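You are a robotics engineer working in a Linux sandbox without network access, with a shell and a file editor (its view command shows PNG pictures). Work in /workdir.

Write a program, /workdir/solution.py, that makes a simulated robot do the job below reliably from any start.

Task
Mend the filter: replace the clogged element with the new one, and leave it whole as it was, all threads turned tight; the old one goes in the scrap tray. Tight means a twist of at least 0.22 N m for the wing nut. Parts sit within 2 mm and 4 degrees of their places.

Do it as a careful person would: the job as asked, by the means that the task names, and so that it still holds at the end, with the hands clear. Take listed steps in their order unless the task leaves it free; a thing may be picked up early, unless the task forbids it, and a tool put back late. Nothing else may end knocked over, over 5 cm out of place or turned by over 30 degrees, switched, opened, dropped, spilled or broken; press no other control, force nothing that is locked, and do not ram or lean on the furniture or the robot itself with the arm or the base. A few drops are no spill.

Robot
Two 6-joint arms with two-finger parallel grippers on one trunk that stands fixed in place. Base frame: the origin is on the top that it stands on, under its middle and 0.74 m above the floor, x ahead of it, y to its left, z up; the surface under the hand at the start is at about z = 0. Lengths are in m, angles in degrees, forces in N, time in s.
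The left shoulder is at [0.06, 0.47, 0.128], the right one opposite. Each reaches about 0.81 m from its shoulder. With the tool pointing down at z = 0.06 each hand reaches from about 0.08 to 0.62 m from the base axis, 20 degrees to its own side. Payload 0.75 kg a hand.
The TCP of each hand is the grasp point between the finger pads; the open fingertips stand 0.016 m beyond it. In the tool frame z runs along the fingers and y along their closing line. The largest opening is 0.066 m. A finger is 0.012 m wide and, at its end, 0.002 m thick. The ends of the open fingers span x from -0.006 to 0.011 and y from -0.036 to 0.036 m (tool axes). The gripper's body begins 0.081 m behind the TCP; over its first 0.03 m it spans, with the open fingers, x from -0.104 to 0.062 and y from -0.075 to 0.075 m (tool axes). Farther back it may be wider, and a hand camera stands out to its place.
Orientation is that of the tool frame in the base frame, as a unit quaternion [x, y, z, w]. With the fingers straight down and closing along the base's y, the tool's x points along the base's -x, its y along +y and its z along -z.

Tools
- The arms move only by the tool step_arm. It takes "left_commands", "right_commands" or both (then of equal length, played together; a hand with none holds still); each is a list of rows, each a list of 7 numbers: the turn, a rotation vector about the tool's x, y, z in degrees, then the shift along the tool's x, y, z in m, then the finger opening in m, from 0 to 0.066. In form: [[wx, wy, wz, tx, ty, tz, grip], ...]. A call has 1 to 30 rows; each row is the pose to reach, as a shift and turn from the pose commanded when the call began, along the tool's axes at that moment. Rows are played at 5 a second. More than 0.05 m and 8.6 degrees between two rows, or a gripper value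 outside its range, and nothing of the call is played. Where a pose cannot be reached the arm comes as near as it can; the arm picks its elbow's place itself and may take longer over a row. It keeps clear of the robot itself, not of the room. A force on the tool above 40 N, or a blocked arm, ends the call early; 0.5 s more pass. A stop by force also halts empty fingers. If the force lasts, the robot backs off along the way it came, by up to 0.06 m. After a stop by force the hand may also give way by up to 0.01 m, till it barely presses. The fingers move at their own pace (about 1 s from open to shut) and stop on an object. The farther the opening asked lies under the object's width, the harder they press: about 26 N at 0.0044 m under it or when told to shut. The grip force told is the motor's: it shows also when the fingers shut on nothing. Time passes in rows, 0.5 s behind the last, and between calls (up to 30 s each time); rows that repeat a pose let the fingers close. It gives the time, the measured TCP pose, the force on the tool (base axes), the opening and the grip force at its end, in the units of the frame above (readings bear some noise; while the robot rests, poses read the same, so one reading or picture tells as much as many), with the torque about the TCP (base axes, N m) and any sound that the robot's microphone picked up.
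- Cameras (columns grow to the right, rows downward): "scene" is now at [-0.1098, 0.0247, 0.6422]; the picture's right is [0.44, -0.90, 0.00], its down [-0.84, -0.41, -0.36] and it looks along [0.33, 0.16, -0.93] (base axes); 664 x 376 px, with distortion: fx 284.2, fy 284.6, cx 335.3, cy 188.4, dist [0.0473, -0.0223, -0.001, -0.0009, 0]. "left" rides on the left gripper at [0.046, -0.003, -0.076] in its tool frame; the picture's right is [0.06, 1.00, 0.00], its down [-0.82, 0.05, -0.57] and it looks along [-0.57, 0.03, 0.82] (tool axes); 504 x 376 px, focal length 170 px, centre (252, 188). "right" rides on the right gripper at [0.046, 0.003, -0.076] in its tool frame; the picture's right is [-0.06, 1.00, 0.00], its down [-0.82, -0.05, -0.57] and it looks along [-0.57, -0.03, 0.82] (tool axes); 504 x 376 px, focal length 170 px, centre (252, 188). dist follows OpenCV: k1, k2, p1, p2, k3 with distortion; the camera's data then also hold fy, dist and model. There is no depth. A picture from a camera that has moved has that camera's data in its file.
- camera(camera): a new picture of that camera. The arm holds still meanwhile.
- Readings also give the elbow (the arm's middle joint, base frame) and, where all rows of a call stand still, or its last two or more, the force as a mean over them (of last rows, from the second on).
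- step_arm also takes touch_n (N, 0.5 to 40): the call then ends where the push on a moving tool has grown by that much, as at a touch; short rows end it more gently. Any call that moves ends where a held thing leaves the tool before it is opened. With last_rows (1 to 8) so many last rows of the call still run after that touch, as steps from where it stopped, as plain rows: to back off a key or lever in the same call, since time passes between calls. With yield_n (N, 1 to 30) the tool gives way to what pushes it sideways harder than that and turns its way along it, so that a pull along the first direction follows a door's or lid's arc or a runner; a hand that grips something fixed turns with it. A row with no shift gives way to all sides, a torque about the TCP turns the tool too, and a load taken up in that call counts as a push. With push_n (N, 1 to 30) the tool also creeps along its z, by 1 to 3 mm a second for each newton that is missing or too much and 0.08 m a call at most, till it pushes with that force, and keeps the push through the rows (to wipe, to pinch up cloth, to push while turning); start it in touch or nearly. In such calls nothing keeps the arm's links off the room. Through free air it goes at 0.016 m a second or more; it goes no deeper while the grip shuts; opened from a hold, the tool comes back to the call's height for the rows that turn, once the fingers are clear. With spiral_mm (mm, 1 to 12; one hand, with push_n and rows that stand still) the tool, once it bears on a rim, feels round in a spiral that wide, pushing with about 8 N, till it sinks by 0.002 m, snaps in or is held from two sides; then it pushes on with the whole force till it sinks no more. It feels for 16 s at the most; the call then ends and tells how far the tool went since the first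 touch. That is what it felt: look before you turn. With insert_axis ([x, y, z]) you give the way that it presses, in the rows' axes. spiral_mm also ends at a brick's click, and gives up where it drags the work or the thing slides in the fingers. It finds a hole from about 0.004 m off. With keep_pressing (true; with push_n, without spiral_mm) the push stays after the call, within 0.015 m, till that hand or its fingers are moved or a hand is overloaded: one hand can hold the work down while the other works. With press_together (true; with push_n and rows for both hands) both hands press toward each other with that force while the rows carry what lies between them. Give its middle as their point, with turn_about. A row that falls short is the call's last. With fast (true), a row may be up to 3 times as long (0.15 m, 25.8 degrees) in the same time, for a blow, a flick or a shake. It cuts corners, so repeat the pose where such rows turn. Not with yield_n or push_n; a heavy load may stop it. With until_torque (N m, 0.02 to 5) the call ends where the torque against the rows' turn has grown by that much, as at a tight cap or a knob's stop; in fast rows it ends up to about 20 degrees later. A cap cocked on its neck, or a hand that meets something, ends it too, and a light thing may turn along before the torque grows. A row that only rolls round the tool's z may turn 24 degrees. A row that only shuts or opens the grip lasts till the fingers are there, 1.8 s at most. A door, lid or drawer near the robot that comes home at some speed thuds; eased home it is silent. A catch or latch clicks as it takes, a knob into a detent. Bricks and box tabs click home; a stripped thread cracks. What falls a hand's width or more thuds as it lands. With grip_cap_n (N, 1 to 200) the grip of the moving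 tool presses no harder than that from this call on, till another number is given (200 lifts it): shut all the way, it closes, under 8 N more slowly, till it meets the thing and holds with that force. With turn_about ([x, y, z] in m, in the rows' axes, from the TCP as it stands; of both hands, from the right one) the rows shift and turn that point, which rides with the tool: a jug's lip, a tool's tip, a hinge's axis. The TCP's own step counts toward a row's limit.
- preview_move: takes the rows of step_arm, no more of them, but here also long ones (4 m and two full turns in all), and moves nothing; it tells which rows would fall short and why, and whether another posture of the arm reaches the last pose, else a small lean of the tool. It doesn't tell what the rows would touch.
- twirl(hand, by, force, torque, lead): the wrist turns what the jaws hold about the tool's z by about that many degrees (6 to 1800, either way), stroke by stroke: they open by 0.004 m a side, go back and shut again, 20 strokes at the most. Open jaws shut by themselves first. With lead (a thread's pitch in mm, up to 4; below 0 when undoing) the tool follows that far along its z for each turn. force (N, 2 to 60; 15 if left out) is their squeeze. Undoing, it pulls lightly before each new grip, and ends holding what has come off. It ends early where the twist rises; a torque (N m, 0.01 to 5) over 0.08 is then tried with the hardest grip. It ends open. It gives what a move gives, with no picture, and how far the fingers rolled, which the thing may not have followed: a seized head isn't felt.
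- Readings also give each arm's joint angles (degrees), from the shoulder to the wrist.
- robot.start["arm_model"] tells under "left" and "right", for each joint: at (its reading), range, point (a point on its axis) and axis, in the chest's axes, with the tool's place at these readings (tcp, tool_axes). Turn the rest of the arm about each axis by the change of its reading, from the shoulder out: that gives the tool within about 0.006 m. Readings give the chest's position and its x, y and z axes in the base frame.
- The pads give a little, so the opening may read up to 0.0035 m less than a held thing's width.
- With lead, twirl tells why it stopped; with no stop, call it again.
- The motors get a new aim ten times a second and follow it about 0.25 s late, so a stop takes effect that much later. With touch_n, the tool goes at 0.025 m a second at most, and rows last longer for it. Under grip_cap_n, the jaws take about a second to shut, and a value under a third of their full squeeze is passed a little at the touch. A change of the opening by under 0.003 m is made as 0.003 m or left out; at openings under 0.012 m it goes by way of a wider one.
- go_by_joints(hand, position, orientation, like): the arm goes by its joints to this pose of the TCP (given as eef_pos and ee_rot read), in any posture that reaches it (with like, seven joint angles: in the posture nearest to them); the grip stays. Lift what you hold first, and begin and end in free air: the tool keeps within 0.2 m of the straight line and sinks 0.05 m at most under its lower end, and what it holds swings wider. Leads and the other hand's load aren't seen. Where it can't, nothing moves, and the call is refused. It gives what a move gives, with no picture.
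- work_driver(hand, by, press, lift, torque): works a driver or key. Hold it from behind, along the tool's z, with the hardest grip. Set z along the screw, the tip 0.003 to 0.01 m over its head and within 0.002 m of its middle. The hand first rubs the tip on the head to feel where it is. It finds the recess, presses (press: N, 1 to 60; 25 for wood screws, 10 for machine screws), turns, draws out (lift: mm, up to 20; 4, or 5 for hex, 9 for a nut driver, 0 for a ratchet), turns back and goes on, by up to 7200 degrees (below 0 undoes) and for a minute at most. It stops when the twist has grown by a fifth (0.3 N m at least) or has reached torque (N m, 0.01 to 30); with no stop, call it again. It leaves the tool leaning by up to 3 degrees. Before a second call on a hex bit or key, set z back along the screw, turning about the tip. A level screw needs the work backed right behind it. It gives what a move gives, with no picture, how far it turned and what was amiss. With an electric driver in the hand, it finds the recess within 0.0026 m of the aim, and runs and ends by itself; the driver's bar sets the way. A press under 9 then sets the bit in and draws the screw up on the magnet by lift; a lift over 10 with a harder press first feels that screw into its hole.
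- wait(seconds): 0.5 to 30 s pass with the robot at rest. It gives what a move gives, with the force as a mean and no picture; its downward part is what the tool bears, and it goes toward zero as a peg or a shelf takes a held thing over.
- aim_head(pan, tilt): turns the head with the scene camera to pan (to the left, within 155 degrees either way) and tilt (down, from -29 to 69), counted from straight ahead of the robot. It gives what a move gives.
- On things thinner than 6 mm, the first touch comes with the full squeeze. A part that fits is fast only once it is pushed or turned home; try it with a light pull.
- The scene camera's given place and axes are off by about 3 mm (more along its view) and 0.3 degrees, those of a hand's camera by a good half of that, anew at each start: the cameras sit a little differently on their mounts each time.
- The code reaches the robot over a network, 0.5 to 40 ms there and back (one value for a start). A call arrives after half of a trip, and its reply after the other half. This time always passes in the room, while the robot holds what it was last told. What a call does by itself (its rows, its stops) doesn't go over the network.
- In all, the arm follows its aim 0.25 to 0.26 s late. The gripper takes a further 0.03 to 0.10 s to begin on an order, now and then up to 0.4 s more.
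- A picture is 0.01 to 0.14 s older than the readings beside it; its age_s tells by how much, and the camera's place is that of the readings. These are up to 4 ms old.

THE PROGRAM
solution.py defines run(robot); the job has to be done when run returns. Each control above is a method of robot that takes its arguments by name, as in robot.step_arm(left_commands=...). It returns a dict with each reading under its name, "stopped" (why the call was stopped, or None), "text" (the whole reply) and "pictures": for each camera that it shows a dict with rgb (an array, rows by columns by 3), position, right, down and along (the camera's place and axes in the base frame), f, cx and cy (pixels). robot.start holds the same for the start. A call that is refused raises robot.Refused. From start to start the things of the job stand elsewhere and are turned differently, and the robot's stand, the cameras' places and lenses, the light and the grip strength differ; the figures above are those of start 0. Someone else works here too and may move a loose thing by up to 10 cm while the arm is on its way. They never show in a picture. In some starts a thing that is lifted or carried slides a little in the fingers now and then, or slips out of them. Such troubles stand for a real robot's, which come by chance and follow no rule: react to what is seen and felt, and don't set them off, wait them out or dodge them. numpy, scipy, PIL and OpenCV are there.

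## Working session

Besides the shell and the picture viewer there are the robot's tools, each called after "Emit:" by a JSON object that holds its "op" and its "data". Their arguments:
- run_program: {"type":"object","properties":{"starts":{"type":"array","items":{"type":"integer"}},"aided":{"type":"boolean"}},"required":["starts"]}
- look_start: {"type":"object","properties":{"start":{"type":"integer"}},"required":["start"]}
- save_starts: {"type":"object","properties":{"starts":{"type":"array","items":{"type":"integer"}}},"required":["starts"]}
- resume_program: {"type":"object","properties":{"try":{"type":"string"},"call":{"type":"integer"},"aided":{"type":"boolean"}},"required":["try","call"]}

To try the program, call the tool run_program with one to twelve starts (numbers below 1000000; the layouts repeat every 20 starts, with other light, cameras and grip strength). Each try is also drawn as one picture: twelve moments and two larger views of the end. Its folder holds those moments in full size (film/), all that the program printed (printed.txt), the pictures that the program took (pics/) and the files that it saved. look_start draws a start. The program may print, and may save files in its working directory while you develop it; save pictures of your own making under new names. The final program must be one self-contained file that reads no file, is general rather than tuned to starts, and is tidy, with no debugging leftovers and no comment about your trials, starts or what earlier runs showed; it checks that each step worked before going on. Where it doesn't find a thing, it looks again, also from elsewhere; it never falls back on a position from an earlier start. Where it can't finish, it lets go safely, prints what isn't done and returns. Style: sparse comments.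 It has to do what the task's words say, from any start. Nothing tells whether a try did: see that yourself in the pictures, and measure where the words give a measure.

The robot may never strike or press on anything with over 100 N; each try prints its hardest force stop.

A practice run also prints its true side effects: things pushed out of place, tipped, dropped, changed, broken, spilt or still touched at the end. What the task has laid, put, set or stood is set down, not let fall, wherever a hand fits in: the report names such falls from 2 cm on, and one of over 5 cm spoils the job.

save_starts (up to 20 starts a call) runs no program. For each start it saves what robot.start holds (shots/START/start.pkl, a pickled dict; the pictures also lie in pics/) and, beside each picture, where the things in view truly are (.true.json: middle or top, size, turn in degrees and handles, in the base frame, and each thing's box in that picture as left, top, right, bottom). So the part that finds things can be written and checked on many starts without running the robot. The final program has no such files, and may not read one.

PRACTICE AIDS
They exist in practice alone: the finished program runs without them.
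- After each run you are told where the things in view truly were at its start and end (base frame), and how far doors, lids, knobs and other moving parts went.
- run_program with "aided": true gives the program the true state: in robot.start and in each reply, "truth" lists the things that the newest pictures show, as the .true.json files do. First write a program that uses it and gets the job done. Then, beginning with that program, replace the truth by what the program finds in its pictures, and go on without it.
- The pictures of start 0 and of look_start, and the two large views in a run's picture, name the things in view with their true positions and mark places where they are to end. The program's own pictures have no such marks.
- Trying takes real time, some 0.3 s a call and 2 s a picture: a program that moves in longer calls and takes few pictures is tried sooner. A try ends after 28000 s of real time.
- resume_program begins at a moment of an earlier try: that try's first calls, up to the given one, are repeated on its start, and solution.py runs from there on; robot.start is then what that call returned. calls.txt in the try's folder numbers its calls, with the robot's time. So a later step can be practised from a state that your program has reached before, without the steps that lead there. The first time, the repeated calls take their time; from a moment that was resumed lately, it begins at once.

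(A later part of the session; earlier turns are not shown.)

```bash
cd /workdir && sed -n 1,370p dev/job.py
```

```text
# The job

ROD_TOP = 0.1165
THREAD_START = 0.113
OVER_ROD = ROD_TOP + 0.035
NUT_OPENING = 0.058
TRAY_FLOOR = 0.004
BLOCK_TOP = 0.025
YAWS = range(0, 360, 15)
PITCHES = (0, 15, 30, 40)
GRID = 5 * MM
GRID_CORNER = np.array([-0.1, -0.7])


class Job:
    def __init__(self, robot):
        self.robot = robot
        self.hands = self.right, self.left = Hand(robot, "right"), Hand(robot, "left")
        self.nut = Part("wing nut", 0.021, 0.020, nut_edges, BRASS, 0.25, 0.106, 0.007, 0.0165, NUT_FALLS, range(0, 180, 12))
        self.nut.hull = NUT_HULL
        self.cover = Part("cover", 0.028, 0.078, cover_edges, ANY, 0.6, 0.028, 0.058, 0.0555, ([90, 0, 0], [180, 0, 0]))
        self.collar = Part("collar", 0.017, 0.010, collar_edges, BRASS, 0.45, 0.090, 0.007, 0.033)
        self.old = Part("clogged element", 0.021, 0.056, functools.partial(element_edges, kind=DARK), DARK, 0.4, 0.034, 0.040, 0.0395)
        self.new = Part("new element", 0.021, 0.056, functools.partial(element_edges, kind=BRASS), BRASS, 0.04, 0.034, 0.040, 0.0395)
        self.tray = Thing("scrap tray", 0.089, 0.03, tray_edges, RED, 0.5, range(0, 180, 12))
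        self.filter = Thing("filter", 0.072, ROD_TOP, self.filter_edges, BLUE, 0.2, range(0, 180, 15))
        self.order = [self.new, self.collar, self.cover, self.nut]
        self.stack = [self.old, self.collar, self.cover, self.nut]
        self.loose = [self.new]
        self.scene_shift = np.zeros(3)
        self.room = None
        self.scrapped = self.tight = self.unseated = self.regrip = False

    # Finding things

    def filter_edges(self, eye):
        curve = base_edges(eye)
        for radius, low, high in [(0.005, 0.03, ROD_TOP)] + [(p.radius + MM, p.seat + 2 * MM, p.seat + p.height) for p in self.stack]:
            curve = curve[~behind_can(curve[:, :3], eye, radius, low, high)]
        if self.cover in self.stack and not self.right.calibrated:
            cover = placed(cover_edges(eye - self.cover.seat * UP), frame(self.cover.seat * UP))
            curve = np.vstack([curve, cover[cover[:, 9] == ANY]])
        return curve

    def scene(self):
        pic = Picture(self.robot.camera(camera="scene")["pictures"]["scene"])
        pic.camera = moved(pic.camera, self.scene_shift)
        return pic

    def first_survey(self):
        for pan, tilt in ((0, 65), (0, 52), (-25, 58), (25, 58)):
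            self.robot.aim_head(pan=pan, tilt=tilt)
            pic = self.scene()
            fits = [self.filter.search(pic, places_around([0.28, -0.05], 0.4, 0.025), 0.025)]
            if fits[0] and fits[0].score > 0.35:
                centre = fits[0].pose[:3, 3]
                places = [place for place in places_around(centre, 0.45, 0.025) if place[0] < centre[0] + 0.2]
                fits += [thing.search(pic, places, 0.025) for thing in (self.tray, self.new)]
                if all(fit and fit.score > 0.35 for fit in fits):
                    break
        else:
            raise Trouble("the filter, the new element or the scrap tray is not to be seen")
        for thing, fit in zip((self.filter, self.tray, self.new), fits):
            thing.pose = upright([*fit.pose[:2, 3], 0], heading(fit.pose[:, 0]))
            print("found", thing.name, thing.pose[:3, 3] * 1000, fit.score)  # DEV
        self.map_room(pic, fits)

    def map_room(self, pic, fits):
        """Maps each bench point's distance from whatever is no part of the job."""
        known = np.any([pic.patch(fit.uv) for fit in fits], axis=0).astype(np.uint8)
        busy = pic.busy & (cv2.dilate(known, np.ones((15, 15), np.uint8)) == 0) | (pic.clear == 0)
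        _, labels, stats, _ = cv2.connectedComponentsWithStats(busy.astype(np.uint8))
        busy = (busy & (stats[labels, cv2.CC_STAT_AREA] > 70)).astype(np.uint8)
        x, y = np.mgrid[:160, :280] * GRID + GRID_CORNER[:, None, None]
        taken = pic.sample(cv2.dilate(busy, np.ones((2, 2), np.uint8)), pic.project(np.dstack([x, y, 0 * x])))
        taken = cv2.morphologyEx(taken, cv2.MORPH_CLOSE, cv2.getStructuringElement(cv2.MORPH_ELLIPSE, (21, 21)))
        self.room = GRID * (cv2.distanceTransform(1 - taken, cv2.DIST_L2, 5) - cv2.distanceTransform(taken, cv2.DIST_L2, 5))

    def room_at(self, points):
        cell = np.clip(np.round((points[..., :2] - GRID_CORNER) / GRID).astype(int), 0, np.array(self.room.shape) - 1)
        return self.room[cell[..., 0], cell[..., 1]]

    def places(self, centre, radius):
        return [place for place in places_around(centre, radius, 0.025) if self.room_at(place) > -0.02]

    def others_out(self, pic, thing):
        parts = [part for part in self.stack + self.loose if part is not thing]
        return pic.without(pic.patch(pic.project(carry(part.pose, 1.05 * part.hull))) for part in parts)

    def spot_thing(self, pic, thing):
        """Looks for a thing where it was, then round about."""
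        near = thing.search(pic, [thing.spot], 0.014)
        if near and near.score > 0.45:
            return near
        fit = thing.search(self.others_out(pic, thing), self.places(thing.spot, 0.13), 0.025)
        return max((f for f in (near, fit) if f and f.score > 0.35), key=lambda f: f.score, default=None)

    def survey(self):
        """Follows loose things that have been moved."""
        pic = self.scene()
        for thing in [self.tray] + self.loose:
            fit = None if thing.fallen else self.spot_thing(pic, thing)
            print("survey", thing.name, fit and (fit.score, gap(thing.pose, fit.pose)[:3] * 1000))  # DEV
            if fit and fit.score > 0.45 and norm(gap(thing.pose, fit.pose)[:2]) > 0.015:
                thing.pose, thing.level = upright([*fit.pose[:2, 3], fit.level], heading(fit.pose[:, 0])), fit.level

    def views(self, spot):
        """Pictures of the bench round a spot, then from the head, then from round the filter."""
        hand, rod = self.right, self.filter.pose[:3, 3]
        for centre, back, turns in ((spot, 0.06, (0, 70, -70)), (None, 0, ()), (rod, -0.04, (90, 180, 270, 0)), (rod, 0.2, (90, 270, 20))):
            if centre is None:
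                self.withdraw(hand)
                yield self.scene()
            for extra in turns:
                yaw = heading(centre - hand.shoulder) + extra
                tool = self.best_tool(hand, [pointing_down(centre + turn([0, 0, yaw]) @ [-back, 0, 0.19], yaw)])
                if tool is not None:
                    self.use(hand)
                    hand.travel(tool)
                    yield hand.look()

    def find(self, part):
        """Finds a part that isn't where it should be: on the rod, or wherever it has come to lie."""
        hand, rod, last = self.right, self.filter.pose[:3, 3], part.middle * [1, 1, 0]
        hand.grip = OPEN
        for yaw in (hand.yaw, hand.yaw - 70) if norm(last - rod) < 0.06 else ():
            self.use(hand)
            hand.travel(pointing_down(rod + (OVER_ROD + 0.015) * UP, yaw))
            self.stack.append(part)
            if self.sight_top():
                return
        part.fallen = True
        top = [rod + (self.stack[-1].seat + self.stack[-1].height) * UP] if self.stack else []
        raised = top + [rod + BLOCK_TOP * UP + [x, y, 0] for x in (-0.022, 0.022) for y in (-0.022, 0.022)]
        fits = []
        for count, pic in enumerate(self.views(last)):
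            fit = part.search(self.others_out(pic, part), self.places(last, 0.15 if count == 0 else 0.3) + raised, 0.025)
            print("  search", part.name, fit and (fit.score, fit.share, fit.level, untwist(fit.pose) * K))  # DEV
            fits += [fit] if fit and fit.score > 0.4 else []
            if any(fit.score > 0.65 - 0.04 * count for fit in fits):
                break
        if not fits:
            raise Trouble(f"the {part.name} is not to be seen")
        fit = max(fits, key=lambda fit: fit.score)
        part.pose, part.level = fit.pose, fit.level
        self.loose.append(part)

    def calibrate(self, hand):
        """Finds the arm's joint errors from views of the filter."""
        centre = self.filter.pose[:3, 3]
        bearing = heading(centre - hand.shoulder)
        back = max(0.0, norm((centre - hand.shoulder)[:2]) - 0.49)
        pics, mounted = [], False
        for along, across, z, yaw in ((0.11, -0.07, 0.2, 25), (0.1, 0.08, 0.19, -35), (0, 0, 0.19, -40), (0, 0, 0.17, 40)):
            pose = pointing_down(centre + turn([0, 0, bearing]) @ [-back - along, across, z], bearing + yaw * (0.3 if back else 1))
            hand.travel(pose)
            mounted = mounted or hand.find_mount()
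            pics.append(hand.look())
        fixed = self.filter.pose
        deviation = np.r_[1.5, 1, 1, 3, 1.5, 2, np.array([5 * MM, 5 * MM, 1.5]) * (0.2 if self.right.calibrated else 1)]

        def filter_pose(x):
            return upright(fixed[:3, 3] + [x[6], x[7], 0], heading(fixed[:, 0]) + x[8])

        def misses(x):
            return np.concatenate([x / deviation] + [
                whiten @ untwist(inv(hand.forward(angles + x[:6])[0]) @ filter_pose(x) @ inv(seen)) for angles, seen, whiten in sights])

        x = np.zeros(9)
        for reach in (0.035, 0.01, 0.004):
            sights = []
            for pic in pics:
                hand.place(pic)
                start = best_shift(pic, self.filter_edges, filter_pose(x), reach)[1]
                fit = Fit(pic, self.filter_edges, filter_pose(x), spread(8, 8, 8, 4, 4, 4), pic.tool, start, (4, 4, 3, 3, 2, 2, 1.5, 1.2, 1.2))
                print("  sight", round(fit.share, 2), fit.share and fit.x * K)  # DEV
                if fit.share > 0.45:
                    covariance = fit.covariance + np.diag(spread(0.45, 0.45, 0.8, 0.35, 0.35, 0.35) ** 2)
                    sights.append((pic.angles, inv(pic.tool) @ fit.pose, np.linalg.inv(np.linalg.cholesky(covariance))))
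            x = least_squares(misses, x, x_scale=deviation, loss="soft_l1", f_scale=2).x
            hand.errors = x[:6]
            print("calib", x * np.r_[np.ones(6), 1000, 1000, 1], norm(misses(x)))  # DEV
        if len(sights) < 2 or not mounted:
            raise Trouble(f"the {hand.side} hand's camera doesn't make out the filter")
        if hand is self.right:
            self.filter.pose = filter_pose(x)
            self.scene_shift = np.array([x[6], x[7], 0])
            for thing in (self.tray, self.new):
                thing.pose = moved(thing.pose, self.scene_shift)
            for part in self.stack:
                part.pose = moved(self.filter.pose, part.seat * UP)
        hand.calibrated = True

    def sight_load(self, hand):
        """Takes a picture and measures how the load sits in the fingers. Returns the rest of the picture, and whether it could."""
        part, pic = hand.load, hand.look()
        guess, across = pic.tool @ part.held, pic.tool[:3, :2].T
        yaw = 12 if part is self.nut else 3 if part.fallen else 0.01
        firm = Fit(pic, part.model, guess, spread(1, 0.5, 0.7, 0.7, 0.8, yaw), pic.tool, best_shift(pic, part.model, guess, 0.002, across)[1])
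        starts = [best_shift(pic, part.model, pic.tool @ twist([0, 0, z, 0, pitch, 0]) @ part.held, 0.008, across)
                  for z in (-0.004, 0, 0.005, 0.01) for pitch in range(-18, 19, 6)]
        slid = Fit(pic, part.model, guess, spread(5, 0.7, 5, 1.5, 8, 2 * yaw), pic.tool, max(starts, key=lambda start: start[0])[1])
        fit = slid if slid.share > firm.share + 0.08 else firm
        print("  load", part.name, round(firm.share, 2), firm.share and firm.x * K, round(slid.share, 2), slid.share and slid.x * K)  # DEV
        if fit.share > 0.3:
            part.held = inv(pic.tool) @ fit.pose
        return pic.without([pic.patch(pic.project(carry(pic.tool @ part.held, 1.05 * part.hull)))]), fit.share > 0.3

    def sight_top(self):
        """Sights the top part on the rod, at or above its seat. If it isn't there, it is lost."""
        part, rod, pic = self.stack[-1], self.filter.pose, self.right.look()
        guesses = [rod @ upright((part.seat + rise) * UP, yaw) for rise in (0, 0.004, 0.008, 0.012) for yaw in part.yaws]
        score, start, guess = max([(*best_shift(pic, part.model, guess, 0.002), guess) for guess in guesses], key=lambda start: start[0])
        fit = Fit(pic, part.model, guess, spread(1.5, 1.5, 2, 0.5, 0.5, 10 if part is self.nut else 0.01), start=start)
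        print("  on rod", part.name, round(score, 2), round(fit.share, 2), untwist(inv(rod) @ fit.pose) * K)  # DEV
        if fit.share < 0.4 or not part.looks_right(pic, fit):
            self.stack.pop()
            return False
        part.pose, part.fallen = fit.pose, False
        self.unseated = part is not self.nut and fit.pose[2, 3] > part.seat + 3.5 * MM
        return True

    def check_top(self):
        name = self.stack[-1].name
        if not self.sight_top():
            raise Trouble(f"the {name} isn't to be seen on the rod")

    # Choosing grips and places

    def obstacles(self, ignored):
        """Rounded upright boxes round everything known: frame, half length, half width, rounding and top."""
        base, tray = self.filter.pose, self.tray.pose
        boxes = [(np.eye(4), 0, 0, 0.04, 1.0), (base, 0.041, 0.051, 0.006, 0.007), (base, 0.036, 0.036, 0, 0.027), (base, 0.009, 0.056, 0, 0.027)]
        boxes += [(tray @ frame([0.053 * side, 0, 0]), 0, 0.066, 0.004, 0.03) for side in (1, -1)]
        boxes += [(tray @ frame([0, 0.068 * side, 0]), 0.051, 0, 0.004, 0.03) for side in (1, -1)]
        if self.filter not in ignored:
            boxes.append((base, 0, 0, 0.004 if any(part.level > 0.05 for part in ignored) else 0.025, ROD_TOP))
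            boxes += [(base, 0, 0, part.radius, part.seat + part.height - 3 * MM) for part in self.stack]
        for part in self.loose:
            if part not in ignored:
                hull = carry(part.pose, part.hull)
                boxes.append((frame(part.spot * [1, 1, 0]), 0, 0, np.linalg.norm((hull - part.spot)[:, :2], axis=1).max(), hull[:, 2].max()))
        return boxes

    def clearance(self, tool, boxes, width):
        """How far the hand at this pose keeps from everything else, as it closes on this width."""
        body = carry(tool, both_sides(BODY_POINTS))
        points = np.vstack([body] + [carry(tool, both_sides(FINGER_POINTS, opening)) for opening in (width, opening_for(width))])
        gaps = [self.room_at(points) + 0.3 * points[:, 2], 10 * (body[:, 2] - 0.01)]
        for pose, half_x, half_y, rounding, top in boxes:
            outside = np.maximum(np.abs(carry(inv(pose), points)[:, :2]) - [half_x, half_y], 0)
            gaps.append(np.maximum(np.linalg.norm(outside, axis=1) - rounding, points[:, 2] - top))
        return np.concatenate(gaps).min()

    def best_tool(self, hand, tools, ignored=(), widths=None, costs=None):
        """The best of these tool poses that is clear and in reach, from above too; None if there is none."""
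        boxes, options = self.obstacles(ignored), []
        for tool, width, cost in zip(tools, widths or itertools.repeat(OPEN), costs or itertools.repeat(0)):
            clearance = self.clearance(tool, boxes, width)
            leans = norm(tool[:2, 2]) > 0.14
            awkward = 1.5 * wrapped(heading(tool[:, 2]) - heading(tool[:3, 3] - hand.shoulder)) if leans else wrapped(yaw_of(tool) - hand.yaw)
            if clearance > 0.0015:
                options.append((cost + abs(awkward) / 90 - min(clearance, 0.025) / 0.01, tool))
        for _, tool in sorted(options, key=lambda option: option[0]):
            if hand.posture(tool) is not None and hand.ceiling(tool, 0.135) is not None:
                return tool
        return None

    def tool_at(self, hand, part, spot, pitch):
        """The best tool pose that holds a part standing on this spot."""
        tools = [part.gripped(frame(spot), yaw, pitch) for yaw in YAWS]
        return self.best_tool(hand, tools, [part], [part.width] * len(tools))

    def grasp(self, hand, part, pitch, ignored=(), near=None):
        """The grip on a loose part that comes nearest to holding it upright with this pitch."""
        if abs(part.pose[2, 2]) < 0.95:
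            yaws = heading(part.pose[:, 2]) + np.array([0, 180])
        else:
            yaws = heading(part.pose[:, 0]) + np.arange(0, 360, 90) if part is self.nut else YAWS
        tools = [part.gripped(part.pose, yaw, lean) for yaw in yaws for lean in (PITCHES if part.stands else range(-40, 51, 10))]
        holds = [inv(tool) @ part.pose for tool in tools]
        widths = [part.span(held) for held in holds]
        costs = [abs(part.lean(held) - pitch) / 4 + 9 * (width > part.width + 0.01) for held, width in zip(holds, widths)]
        if near is not None:
            costs = [cost + norm(gap(tool, near)[3:]) / 15 for cost, tool in zip(costs, tools)]
        return self.best_tool(hand, tools, [part, *ignored], widths, costs)

    def grip_for_tray(self):
        """The first hand and pitch that reach into the tray."""
        for hand, pitch in itertools.product(self.hands, PITCHES):
            if self.tool_at(hand, self.old, self.tray.spot, pitch) is not None:
                return hand, pitch
        raise Trouble("neither hand reaches the scrap tray")

    def standing(self, hand, spot, yaw, tilt=0):
        """The tool pose that rests the load on a spot, upright or tilted by so much toward the yaw."""
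        part, tool = hand.load, pointing_down([0, 0, 0], yaw)
        tool = frame(axes=swing((tool @ part.held)[:3, 2], turn([0, 0, yaw]) @ turn([0, tilt, 0]) @ UP)) @ tool
        tool = part.resting((tool @ part.held)[:3, :3], spot) @ inv(part.held)
        return moved(tool, max(0, spot[2] - carry(tool, TIPS)[:, 2].min()) * UP)

    def putting(self, hand, spot, tilt=0):
        """The best tool pose for resting the load on a spot. Laid flat, its foot must not point at the shoulder."""
        tools = [self.standing(hand, spot, yaw, tilt) for yaw in YAWS]
        outward = unit(spot - hand.shoulder * [1, 1, 0])
        tools = [tool for tool in tools if abs(tilt) < 45 or (tool @ hand.load.held)[:3, 2] @ outward < 0.1]
        return self.best_tool(hand, tools, widths=[hand.span] * len(tools))

    def free_spots(self, part):
        """Places on the bench where a part can stand, the best first."""
        spots = np.array(places_around(self.filter.spot, 0.4, 0.01))
        distance = np.linalg.norm(spots - self.filter.spot, axis=1)
        margins = [self.room_at(spots) - 0.085, distance - 0.135]
        for thing in [self.tray] + self.loose:
            wanted = thing.radius + part.radius + (0.02 if thing is self.tray else 0.06)
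            margins.append(np.linalg.norm((spots - thing.spot)[:, :2], axis=1) - wanted)
        margin = np.min(margins, axis=0)
        cost = distance - 8 * np.minimum(margin, 0) - np.minimum(margin, 0.02)
        return [spots[i] for i in np.argsort(cost) if margin[i] > -0.035]

    def parking(self, hand, taker, pitch):
        """A spot, yaw and tilt for the load, where the taker can get it with this pitch.

        From a small tilt it rocks upright; where that can't be had, it is laid flat for another grip.
        """
        part = hand.load
        lean, limit = part.lean(part.held), 0.5 if hand is taker is self.right else 0.55
        spots = [spot for spot in self.free_spots(part) if 0.24 < norm((spot - hand.shoulder)[:2]) - 0.003 * min(abs(lean), 40) < limit]
        handy = [spot for spot in spots if 0.24 < norm((spot - taker.shoulder)[:2]) < limit + 0.003 * pitch]
        for tilt in np.sign(lean) * np.array([0, 10, 20] + [30] * (part.height < 0.03) + [90]):
            for spot in handy[:40] + spots[:20] if abs(lean - tilt) < 70 else ():
                tool = self.putting(hand, spot, tilt)
                if tool is not None and (not any(spot is other for other in handy) or self.tool_at(taker, part, spot, pitch) is not None):
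                    return spot, yaw_of(tool), tilt
        raise Trouble(f"there is no room on the bench for the {part.name}")

    # Taking and putting

    def withdraw(self, hand):
        if norm(gap(hand.pose, hand.rest)[:3]) > 0.05:
            hand.travel(hand.rest)

    def use(self, hand):
        self.withdraw(self.left if hand is self.right else self.right)
        if not hand.calibrated:
            self.calibrate(hand)

    def close_on(self, hand, part):
        width = part.span(inv(hand.pose) @ part.pose) if part in self.loose else part.width
        hand.set_grip(0)
        print("  closed", part.name, hand.opening, width, (inv(hand.pose) @ part.pose)[:3, 3] * 1000)  # DEV
        if abs(hand.opening - width) > 4 * MM:
            raise Trouble(f"the fingers missed the {part.name}")
        held = inv(hand.pose) @ part.pose
        if part.two_way and held[2, 2] > 0:
            held = held @ frame(part.height * UP, turn([180, 0, 0]))
        if part.fallen:
            held = frame(axes=swing(held[:3, 2], unit(held[:3, 2] * [1, 0, 1]))) @ held
        part.held = moved(held, [0, -carry(held, part.grip * UP)[1], 0])
        hand.load, hand.span = part, hand.opening

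    def let_go(self, hand, opening=None):
        hand.follow([hand.angles], hold=0, free=False)
        part, hand.load = hand.load, None
        part.pose = hand.pose @ part.held
        hand.set_grip(opening or opening_for(hand.span))

    def rise(self, hand):
```

```bash
cd /workdir && sed -n 370,730p dev/job.py; cat dev/devtail.py; cat mk py o last
```

```text
    def rise(self, hand):
        top = hand.ceiling(hand.pose)
        if top is not None and top[2, 3] > hand.pose[2, 3]:
            hand.glide(top)

    def fetch(self, part, hand, pitch=0):
        """Picks up a loose part, with this hand if it can, or else what is in its way."""
        self.survey()
        helpers = sorted(self.hands, key=lambda helper: helper is not hand)
        for helper in helpers:
            if self.grasp(helper, part, pitch) is not None:
                return self.take_from_bench(helper, part, pitch)
        for helper, other in itertools.product(helpers, self.loose):
            if self.grasp(helper, part, pitch, [other]) is not None and self.grasp(helper, other, 0) is not None:
                return self.take_from_bench(helper, other, 0)
        raise Trouble(f"neither hand can get at the {part.name}")

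    def take_from_bench(self, hand, part, pitch):
        """Looks at a part from above and from close by, and lifts it, unless it has been moved meanwhile."""
        self.use(hand)
        hand.grip = OPEN
        tool = self.grasp(hand, part, pitch)
        for height in (0.08, 0.028):
            top = carry(part.pose, part.hull)[:, 2].max()
            view = None if part.stands else self.best_tool(hand, [pointing_down([*part.spot[:2], top + height], yaw_of(tool))], [part])
            hand.travel(at_height(tool, min(top + height, hand.ceiling(tool)[2, 3])) if view is None else view)
            fit = self.spot_thing(hand.look(), part)
            if fit is None and height < 0.05 and not part.fallen:
                return
            if fit is None:
                self.loose.remove(part)
                raise Trouble(f"the {part.name} isn't where it was")
            before, part.pose, part.level = part.spot, fit.pose, fit.level
            print("  seen", part.name, round(fit.score, 2), round(fit.share, 2), (part.spot - before) * 1000, untwist(fit.pose) * K)  # DEV
            before, tool = tool, self.grasp(hand, part, pitch, near=tool)
            if tool is None or norm(gap(before, tool)[:2]) > 0.025:
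                return
        hand.grip = opening_for(part.span(inv(tool) @ part.pose))
        above = at_height(tool, hand.pose[2, 3])
        if norm(gap(hand.pose, above)[3:]) > 25:
            hand.travel(above)
        hand.settle(above, within=2 * MM)
        hand.glide(tool, step=0.01, touch_n=15)
        hand.settle(tool)
        part.fallen = not part.stands
        self.close_on(hand, part)
        self.loose.remove(part)
        hand.glide(hand.ceiling(hand.pose))

    def go_over_rod(self):
        hand = self.right
        self.use(hand)
        hand.grip = OPEN
        hand.travel(pointing_down(self.filter.spot + OVER_ROD * UP, hand.yaw))
        self.check_top()

    def take_from_rod(self, part, pitch):
        hand = self.right
        self.go_over_rod()
        tool = self.best_tool(hand, [part.gripped(part.pose, yaw, pitch) for yaw in YAWS], [self.filter])
        if tool is None:
            raise Trouble(f"there is no room to take the {part.name}")
        hand.settle(at_height(tool, hand.pose[2, 3]), within=2 * MM)
        hand.glide(tool, step=0.012, touch_n=15)
        hand.settle(tool)
        self.close_on(hand, part)
        self.stack.remove(part)
        self.unseated = False
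        hand.glide(moved(hand.pose, (ROD_TOP + 0.012 - part.pose[2, 3]) * UP), step=0.012, free=False)
        hand.glide(hand.ceiling(hand.pose))

    def lower(self, hand, tool, within):
        """Lowers the load till the tool has this pose, pressing lightly. Returns whether it got there."""
        for beyond in (0.005, 0.007, 0.01):
            hand.glide(moved(tool, -beyond * UP), step=0.005, free=False, touch_n=14)
            print("  lowered", gap(tool, hand.pose)[:3] * 1000, hand.reply[hand.side + "_ft_force"])  # DEV
            if hand.pose[2, 3] < tool[2, 3] + within:
                return True
        return False

    def set_down(self, hand, spot, yaw, tilt=0):
        part = hand.load
        if not self.lower(hand, self.standing(hand, spot, yaw, tilt), 3.5 * MM):
            self.sight_load(hand)
            if carry(hand.pose @ part.held, part.hull)[:, 2].min() > spot[2] + 6 * MM:
                raise Trouble(f"something is in the way under the {part.name}")
        self.let_go(hand)
        part.level, self.regrip = spot[2], False
        if abs(tilt) < 45:
            part.pose = frame(spot, swing(part.pose[:3, 2], UP) @ part.pose[:3, :3])
        self.loose.append(part)
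        self.rise(hand)

    def park(self, hand):
        part = hand.load
        self.survey()
        spot, yaw, tilt = self.parking(hand, *(self.grip_for_tray() if part is self.old else (self.right, 0)))
        print("park", part.name, spot, yaw, tilt, part.lean(part.held))  # DEV
        hand.travel(self.standing(hand, spot + 0.025 * UP, yaw, tilt))
        self.sight_load(hand)
        self.set_down(hand, spot, yaw, tilt)

    def scrap(self, hand):
        """Stands the load in the scrap tray, or on the bench if this grip doesn't reach the tray."""
        part, tray = hand.load, self.tray
        self.survey()
        for _ in range(4):
            inward = unit((hand.shoulder - tray.spot) * [1, 1, 0])
            for spot in (tray.spot + TRAY_FLOOR * UP + step * inward for step in (0, 0.012)):
                tool = self.putting(hand, spot)
                if tool is not None:
                    break
            else:
                return self.park(hand)
            hand.travel(moved(tool, 0.045 * UP))
            fit = self.spot_thing(self.sight_load(hand)[0], tray)
            print("  tray", fit and (fit.score, fit.share, gap(tray.pose, fit.pose) * K))  # DEV
            if fit is None:
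                self.survey()
                continue
            shift = gap(tray.pose, fit.pose)[:3] * [1, 1, 0]
            tray.pose = upright(tray.spot + shift, heading(fit.pose[:, 0]))
            if norm(shift) < 0.012:
                self.set_down(hand, spot + shift, yaw_of(tool))
                self.scrapped = True
                return
        raise Trouble("the scrap tray can't be made out")

    def foot(self, hand):
        return (hand.pose @ hand.load.held)[:3, 3]

    def slide_on(self, *depths):
        """Puts the load over the rod and lowers its foot to these heights in turn, feeling for the hole where it catches."""
        hand, part, axis = self.right, self.right.load, self.filter.spot
        hand.travel(self.standing(hand, axis + (ROD_TOP + 0.02) * UP, hand.yaw))
        if not self.sight_load(hand)[1] or abs(part.lean(part.held)) > (5 if part is self.nut else 20):
            raise Trouble(f"the {part.name} doesn't sit well in the fingers")
        above = self.standing(hand, axis + (ROD_TOP + 0.007) * UP, hand.yaw)
        hand.glide(above, hold=3)
        hand.settle(above, part.held[:3, 3], (0.45 if part is self.nut else 0.8) * MM)
        print("  aimed", (self.foot(hand) - axis) * 1000, turn_of((hand.pose @ part.held)[:3, :3]))  # DEV
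        for depth in depths:
            for attempt in range(3):
                if attempt == 1:
                    self.sight_load(hand)
                elif attempt == 2:
                    hand.play([hand.command] * 3, push_n=8, spiral_mm=4)
                    print("  spiral", (self.foot(hand) - axis) * 1000, hand.reply["text"][-300:])  # DEV
                left = self.foot(hand)[2] - depth
                if left < 1.2 * MM or self.lower(hand, moved(hand.pose, -left * UP), 1.2 * MM):
                    break
            else:
                raise Trouble(f"the {part.name} doesn't go onto the rod")

    def mount(self, part):
        hand = self.right
        self.slide_on(0.044 if part is self.cover else ROD_TOP - 0.005, part.seat)
        self.let_go(hand)
        self.stack.append(part)
        hand.glide(at_height(hand.pose, OVER_ROD))
        self.check_top()
        self.rise(hand)

    # The nut

    def grip_nut(self, way, look):
        """Grips the hub where the wrist has most room to turn that way. Returns how far it can turn."""
        hand, nut = self.right, self.nut
        hand.grip = NUT_OPENING
        for looked in range(1 + look):
            if looked:
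                self.check_top()
            roll = hand.angles[5] + wrapped(yaw_of(hand.pose) - heading(nut.pose[:, 0]), 180)
            roll = way * (wrapped(way * roll + ROLL_LIMIT - 90, 180) - ROLL_LIMIT + 90) - hand.angles[5]
            if abs(roll) > 5:
                hand.roll(roll)
            tool = moved(nut.gripped(nut.pose, yaw_of(hand.pose)), 2 * MM * UP)
            if looked == look or gap(hand.pose, tool)[2] < -0.01:
                if abs(gap(hand.pose, tool)[2]) > 2 * MM:
                    hand.glide(tool, step=0.01)
                hand.settle(tool, [0, 0, 0.012], 1.8 * MM)
        self.close_on(hand, nut)
        return min(180, ROLL_LIMIT - way * hand.angles[5])

    def release_nut(self):
        self.let_go(self.right, NUT_OPENING)
        self.nut.pose = upright(self.nut.pose[:3, 3], heading(self.nut.pose[:, 0]))

    def unscrew(self):
        hand, nut = self.right, self.nut
        self.go_over_rod()
        self.tight = False
        if nut.pose[2, 3] < nut.seat + 2 * MM:
            self.filter.pose[:2, 3] = nut.pose[:2, 3]
        for stroke in range(24):
            angle = self.grip_nut(-1, stroke % 3 == 0 or stroke == 1)
            height = hand.pose[2, 3]
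            hand.roll(-angle, rise=6 * MM)
            print("stroke", round(angle), (hand.pose[2, 3] - height) * 1000, self.foot(hand)[2] * 1000, hand.reply["right_ft_force"], hand.torque, hand.reply["clock"])  # DEV
            if hand.pose[2, 3] > height + 2.5 * MM and self.foot(hand)[2] > THREAD_START - MM:
                hand.glide(moved(hand.pose, 0.012 * UP), step=0.004, free=False, touch_n=8)
                if hand.pose[2, 3] > height + 0.01:
                    self.stack.remove(nut)
                    self.unseated = False
                    return self.rise(hand)
            self.release_nut()
        raise Trouble("the wing nut doesn't come off")

    def start_nut(self):
        hand, nut = self.right, self.nut
        self.slide_on(THREAD_START)
        self.stack.append(nut)
        self.tight = False
        hand.roll(min(200, ROLL_LIMIT - hand.angles[5]), rise=-3 * MM, until_torque=0.2)
        self.release_nut()

    def tighten(self):
        hand, nut = self.right, self.nut
        if norm(hand.pose[:3, 3] - nut.middle) > 0.02:
            self.go_over_rod()
        drags, late, jams = [0.12], False, 0
        for stroke in range(18):
            angle = self.grip_nut(1, late or jams > 0 or stroke % 2 == 0)
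            late = late or nut.pose[2, 3] < nut.seat + 2.2 * MM
            stopped = hand.roll(angle, rise=-2 * MM, speed=8 if late else 22.5, until_torque=0.2)
            print("stroke", round(angle), late, self.foot(hand)[2] * 1000, hand.reply["right_ft_force"], hand.torque, hand.reply["clock"])  # DEV
            if not late:
                jams = jams + 1 if stopped else 0
                drags += [] if stopped else [hand.torque[2]]
            # The hub slips in the fingers till the wings bear on them; from there on the twist rises.
            while stopped and late and not self.tight and hand.angles[5] < ROLL_LIMIT:
                hand.follow([hand.angles + [0, 0, 0, 0, 0, step] for step in (1.5, 3)], hold=3, free=False)
                self.tight = hand.torque[2] > np.median(drags) + 0.33
                print("  proof", hand.angles[5], hand.torque, np.median(drags))  # DEV
            self.release_nut()
            if self.tight:
                self.check_top()
                return self.rise(hand)
            if jams == 3:
                break
        self.unseated = True
        raise Trouble("the wing nut doesn't run down the rod")

    # The whole

    def get_ready(self):
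        for hand in self.hands[::-1]:
            hand.jump(hand.posture(hand.rest))
        self.first_survey()
        self.calibrate(self.right)

    @property
    def due(self):
        """The part that goes onto the rod next; None if the filter is whole or something has to come off first."""
        count = len(self.stack)
        return self.order[count] if count < 4 and self.stack == self.order[:count] and not self.unseated else None

    def deliver(self, hand):
        part = hand.load
        held_well = hand is self.right and abs(part.lean(part.held)) < 8 and hand.span < part.width + 0.005
        if part is self.old and not self.regrip:
            self.scrap(hand)
        elif part is not self.due or self.regrip or not held_well:
            self.park(hand)
        elif part is self.nut:
            self.start_nut()
        else:
            self.mount(part)

    def take_off(self, part):
        if part is self.nut:
            return self.unscrew()
        hand, pitch = self.right, 0
        if part is self.old:
            self.survey()
            hand, pitch = self.grip_for_tray()
        self.take_from_rod(part, pitch if hand is self.right else 0)

    def old_in_tray(self):
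        return self.old in self.loose and np.all(np.abs(carry(inv(self.tray.pose), self.old.middle)[:2]) < [0.045, 0.06])

    def step(self):
        """Does the next thing that is due. Returns False if there is none."""
        loaded = [hand for hand in self.hands if hand.load]
        lost = [part for part in [self.old] + self.order if part not in self.stack + self.loose]
        if not self.right.calibrated:
            self.get_ready()
        elif loaded:
            self.deliver(loaded[0])
        elif lost:
            self.find(lost[0])
        elif astray := [part for part in self.loose if norm((part.spot - self.filter.spot)[:2]) < 0.06]:
            self.fetch(astray[0], self.right)
        elif self.due:
            self.fetch(self.due, self.right)
        elif self.stack != self.order or self.unseated:
            self.take_off(self.stack[-1])
        elif not self.tight:
            self.tighten()
        elif not self.scrapped:
            self.fetch(self.old, *self.grip_for_tray())
        else:
            for hand in self.hands:
                self.withdraw(hand)
            self.survey()
            self.scrapped = self.old_in_tray()
            return not self.scrapped
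        return True

    def back_off(self):
        """Gets the hands clear after a trouble. What they hold is then put down for a new grip."""
        for hand in self.hands:
            if hand.load in self.stack:
                self.release_nut()
            elif hand.load:
                self.regrip = True
            else:
                hand.set_grip(max(hand.grip, opening_for(hand.opening)))
            self.rise(hand)

    def give_up(self):
        for hand in self.hands:
            if hand.load:
                hand.glide(at_height(hand.pose, 0.01), step=0.005, free=False, touch_n=14)
                self.let_go(hand)
            self.rise(hand)
            self.withdraw(hand)

    def undone(self):
        tasks = [f"the {part.name} isn't fitted" for part in self.order if part not in self.stack or self.old in self.stack]
        return tasks + ["the wing nut isn't tight"] * (not self.tight) + ["the clogged element isn't in the scrap tray"] * (not self.scrapped)


def run(robot):
    job = Job(robot)
    work(robot, job)  # DEV
def work(robot, job):  # DEV
    troubles, troubled = 0, False
    for _ in range(80):
        try:
            if troubled:
                job.back_off()
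            troubled = False
            if not job.step():
                print("The filter is mended and the clogged element is in the scrap tray.")
                return
            mark(job, f"{_:02d}")  # DEV
        except (Trouble, robot.Refused) as trouble:
            print(f"Trouble: {trouble}.")
            troubles, troubled = troubles + 1, True
            mark(job, f"{_:02d}t")  # DEV
            if troubles > 12:
                break
    try:
        job.give_up()
    except (Trouble, robot.Refused) as trouble:
        print(f"Trouble: {trouble}.")
    print(f"Not done: {'; '.join(job.undone())}.")


import builtins, pickle, time, traceback
np.set_printoptions(precision=2, suppress=True, linewidth=200)
K=np.array([1000,1000,1000,1,1,1])
LOG=[]
def print(*a,**k):
    with open('out.txt','a') as f: builtins.print(f'[{len(LOG)-1}]',*[round(x,3) if isinstance(x,float) else x for x in a],file=f,**k)
class Spy:
    def __init__(s,r): s._r=r; s.start=r.start; s.Refused=r.Refused; LOG.append(('start',r.start))
    def __getattr__(s,n):
        def f(**k):
            o=getattr(s._r,n)(**k); o['args']=k; LOG.append((n,o))
            if o.get('stopped') : print('   stop:',o['stopped'].replace('stopped in ','').replace('(right hand)','')[:70 if 'as much as was asked' in o['stopped'] else 300])
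            for key in o:
                if 'sound' in key or 'heard' in key or 'microphone' in key: print('   sound:',key,o[key])
            return o
        return f
def truth(name):
    for n,o in LOG[::-1]:
        for t in o.get('truth',[]):
            if t['name']==name and 'centre' in t: return t
def state(job):
    parts=['nut','cover','collar','old','new','tray','filter']
    return dict(things={n:(getattr(job,n).pose,getattr(getattr(job,n),'held',None),getattr(job,n).level,getattr(job,n).fallen) for n in parts},
      stack=[n for p in job.stack for n in parts if getattr(job,n) is p],loose=[n for p in job.loose for n in parts if getattr(job,n) is p],
      rest={k:v for k,v in job.__dict__.items() if k not in parts+['robot','left','right','stack','loose','hands','order']},
      hands={h.side:({k:v for k,v in h.__dict__.items() if k not in('robot','load','reply')},[n for n in parts if getattr(job,n) is h.load]) for h in (job.left,job.right)})
def mark(job,tag):
    print('==',tag,job.right.reply['clock'],time.time()-T0); pickle.dump(state(job),open(f'state_{tag}.pkl','wb'))
def restore(robot,path):
    s=pickle.load(open(path,'rb'))
    real=robot.start; robot.start=pickle.load(open('/workdir/shots/0/start.pkl','rb')); job=Job(robot); robot.start=real
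    for n,(p,h,*r) in s['things'].items(): t=getattr(job,n); t.pose=p; t.held=h; t.level,t.fallen=r or (0.,False)
    job.stack=[getattr(job,n) for n in s['stack']]; job.loose=[getattr(job,n) for n in s['loose'] if n!='tray']; job.__dict__.update(s['rest'])
    for side,(d,load) in s['hands'].items():
        h=getattr(job,side); h.__dict__.update(d); h.load=getattr(job,load[0]) if load else None; h.read(robot.start)
    return job
def run(robot):
    global T0; T0=time.time()
    try: main(Spy(robot))
    except Exception: print(traceback.format_exc())
    finally: pickle.dump(LOG,open('log.pkl','wb'))

#!/bin/bash
cd /workdir; cat dev/core.py dev/models.py dev/arm.py dev/job.py dev/devtail.py dev/$1.py > solution.py; python3 -m py_compile solution.py
#!/bin/bash
rm -f /workdir/v.png; PYTHONPATH=/workdir/dev:/workdir:$PYTHONPATH exec python3 "$@"
#!/bin/bash
# o RUN [pattern]
d=/workdir/runs/$1; [ -z "$1" -o "$1" = . ] && d=$(/workdir/last)
if [ -n "$2" ]; then grep -E "$2" $d/out.txt; else grep -v "survey\|  sight\|calib\|^\[[0-9]*\] ==\|as much as was asked" $d/out.txt; fi | sed -E "s/'size': \[[^]]*\],?//; s/'box': \[[^]]*\],?//; s/'name': '[a-z ]*',//; s/(\.[0-9]{3})[0-9]+/\1/g; s/ +/ /g; s/np.float64//g; s/array//g" | cut -c1-${W:-150}
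#!/bin/bash
ls -d /workdir/runs/* | tail -${1:-1} | head -1
```

```bash
cd /workdir && ls runs | tail -15; ./o 023_start108 | head -70
```

```text
017_start13
018_start13
019_start100
019_start105
020_start13
021_start13
022_start13
023_start102
023_start103
023_start108
023_start112
023_start113
023_start114
023_start117
023_start119
[4] found filter [ 260.83 -171.52 0. ] 0.661
[4] found scrap tray [256.42 6.55 0. ] 0.762
[4] found new element [ 98.92 -129.37 0. ] 0.533
[6] mount 0.868 [-0.94 -0.64 2.62 0.01 -0.08 -0.06]
[15] on rod wing nut 0.65 0.85 [ 0.48 -0.02 105.2 -0.04 -0.02 90.5 ]
[18] on rod wing nut 0.57 0.95 [ 0.7 -0.56 105.67 0.2 0.16 89.98]
[21] closed wing nut 0.017 0.017 [-0.72 -0.14 19.51]
[22] stroke 180 1.394 107.062 [3.7, 2.4, -12.9] [ 0.21 0.07 -0.22] 37.2
[26] on rod wing nut 0.76 0.91 [ 0.84 -0.53 106.27 -0.06 -0.07 85.63]
[28] closed wing nut 0.017 0.017 [-1.47 0.01 19.25]
[29] stroke 180 1.767 108.05 [-2.8, -2.3, -15.5] [ 0.07 -0.09 -0.17] 47.7
[33] closed wing nut 0.017 0.017 [ 1.54 -0.09 20.47]
[34] stroke 180 2.596 110.64 [1.6, 3.7, -15.5] [ 0.22 -0.19 -0.11] 56.9
[38] on rod wing nut 0.66 0.89 [ 0.68 -0.65 107.53 -0.02 -0.05 76.72]
[41] closed wing nut 0.017 0.017 [ 0.93 0.08 17.96]
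[42] stroke 180 2.506 110.021 [3.1, 4.0, -15.7] [ 0.26 -0.01 -0.16] 69.0
[47] closed wing nut 0.017 0.017 [ 0.92 0.14 19.58]
[48] stroke 180 3.624 113.642 [1.2, 3.0, -10.6] [ 0.15 -0.11 -0.11] 79.4
[54] closed wing nut 0.017 0.017 [-1.59 0.46 19.87]
[55] Trouble: the wing nut slipped out of the fingers.
[60] on rod wing nut 0.76 0.77 [ -0.1 0.83 106.89 0.04 0.07 74.75]
[63] on rod wing nut 0.73 0.95 [ 0.91 -1.5 108.95 -0.02 -0.03 74.59]
[65] closed wing nut 0.017 0.017 [ 0.24 0.44 19.67]
[66] stroke 180 3.701 112.649 [-2.6, -0.8, -15.8] [ 0.27 0. -0.19] 106.1
[68] Trouble: the wing nut slipped out of the fingers.
[73] on rod wing nut 0.78 0.81 [ 0.01 0.17 106.64 0.1 0.1 72.22]
[76] on rod wing nut 0.76 0.92 [ 0.75 -1.81 109.38 0.09 0.04 72.3 ]
[78] closed wing nut 0.017 0.017 [ 1.89 0.19 17.55]
[79] stroke 180 4.728 114.097 [1.4, 3.8, -16.0] [ 0.23 -0.17 -0.13] 125.3
[85] on rod wing nut 0.73 0.89 [ 0.61 -1.88 110.03 -0.03 -0.04 63.09]
[88] closed wing nut 0.017 0.017 [-1.47 -0.1 17.61]
[89] stroke 161 4.332 114.355 [1.5, 1.9, -15.0] [ 0.24 -0.17 -0.15] 139.6
[91] Trouble: the wing nut slipped out of the fingers.
[96] on rod wing nut 0.65 0.73 [ -0.28 -0.52 109.21 0.15 0.01 41.63]
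[99] on rod wing nut 0.6 0.94 [ 1.38 -0.37 109.33 -0.12 -0.03 42.19]
[100] closed wing nut 0.017 0.017 [-1.19 0.33 19.12]
[101] stroke 180 3.381 112.717 [-0.3, -0.9, -15.7] [ 0.18 -0.19 -0.12] 159.3
[107] on rod wing nut 0.72 0.89 [ 0.54 -0.49 110.94 0.1 0.04 33.12]
[110] closed wing nut 0.017 0.017 [ 0.12 0.51 18.12]
[111] stroke 180 1.775 112.71 [1.3, 1.1, -14.2] [ 0.19 -0.02 -0.16] 173.2
[115] closed wing nut 0.017 0.017 [ 1.37 0.2 21.04]
[116] stroke 180 7.912 120.719 [-0.1, 1.1, -2.8] [-0.01 -0.06 -0.07] 182.0
[119] park wing nut [ 0.24 -0.31 0. ] -240.0 -0.0 -0.026
[121] load wing nut 0.69 [ 0.04 0.06 0.44 -0.17 -0.05 4.3 ] 0.64 [ -0.86 0.11 5.55 -1. -13.86 4.9 ]
[123] lowered [-0.95 1.15 1.4 ] [1.4, 1.9, -3.6]
[128] on rod cover 0.9 0.72 [-0.16 -1.66 28.72 -0.21 0.13 0. ]
[130] closed cover 0.055 0.056 [-0.78 0.51 67.6 ]
[133] park cover [ 0.14 -0.23 0. ] 90.0 0.0 0.095
[135] load cover 0.69 [ 0.3 0.01 0.5 -0.01 0.06 0. ] 0.69 [0.24 0.01 0.55 0. 0.13 0. ]
[137] lowered [-0.98 -0.4 0.65] [-0.9, -2.5, -0.9]
[142] on rod collar 0.85 0.58 [-0.01 -1.35 89.28 0.01 0.01 -0. ]
[145] closed collar 0.033 0.033 [-0.03 0.51 15.48]
[148] park collar [ 0.32 -0.37 0. ] -270.0 0.0 0.032
[150] load collar 0.52 [ 0.64 -0.06 0.75 0.02 0.44 0. ] 0.77 [-0.61 -0.05 3.14 -0.13 -1.29 -0. ]
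[151] lowered [ 0.69 0.21 -1.38] [0.9, -0.3, 8.2]
[157] on rod clogged element 0.67 0.75 [-0.05 -2.32 33.3 0.07 -0.15 0. ]
[160] closed clogged element 0.04 0.04 [-0.64 0.26 50.34]
[165] load clogged element 0.9 [-0.81 0.06 1.22 -0.3 0.06 -0. ] 0.87 [-1.1 -0.02 1.67 -0.42 0.26 0. ]
[165] tray (0.548, 0.675, ([ 4.14, -1.01, -0.53, -0.02, 0. , 0.07]))
[166] lowered [-0.63 -0.39 -3.96] [0.4, 1.7, 5.4]
[172] seen new element 0.7 0.62 [ 1.09 -3.2 0. ] [ 102.19 -128.68 -0.24 0.14 -0.02 0. ]
[174] seen new element 0.74 0.7 [0.16 1.02 0. ] [ 102.36 -127.61 -2.75 0.22 -0.05 -0. ]
[176] closed new element 0.04 0.039 [-1.59 0.4 48.69]
[179] load new element 0.44 [ 0.73 -0.03 0.2 -0.09 0.31 0. ] 0.74 [ 1.07 -0.05 8.54 -0.56 -1.71 -0. ]
[182] aimed [ -0.55 -0.35 122.05] [-0.01 0.72 -0.04]
[183] lowered [-0.03 -0.22 -6.4 ] [0.9, 1.5, 3.5]
[184] lowered [ 0.89 -1.06 -0.05] [-0.5, -2.9, 15.1]
[188] on rod new element 0.81 0.7 [ 0.33 -1.51 35.07 0.19 0.09 0. ]
[192] seen collar 0.84 0.98 [-0.24 0.89 0. ] [ 323.15 -365.82 -1.03 0.01 -0.01 -0. ]
[194] seen collar 0.83 0.76 [ 0.17 -0.73 0. ] [ 323.32 -366.55 -0.64 -0.01 0.01 0. ]
```

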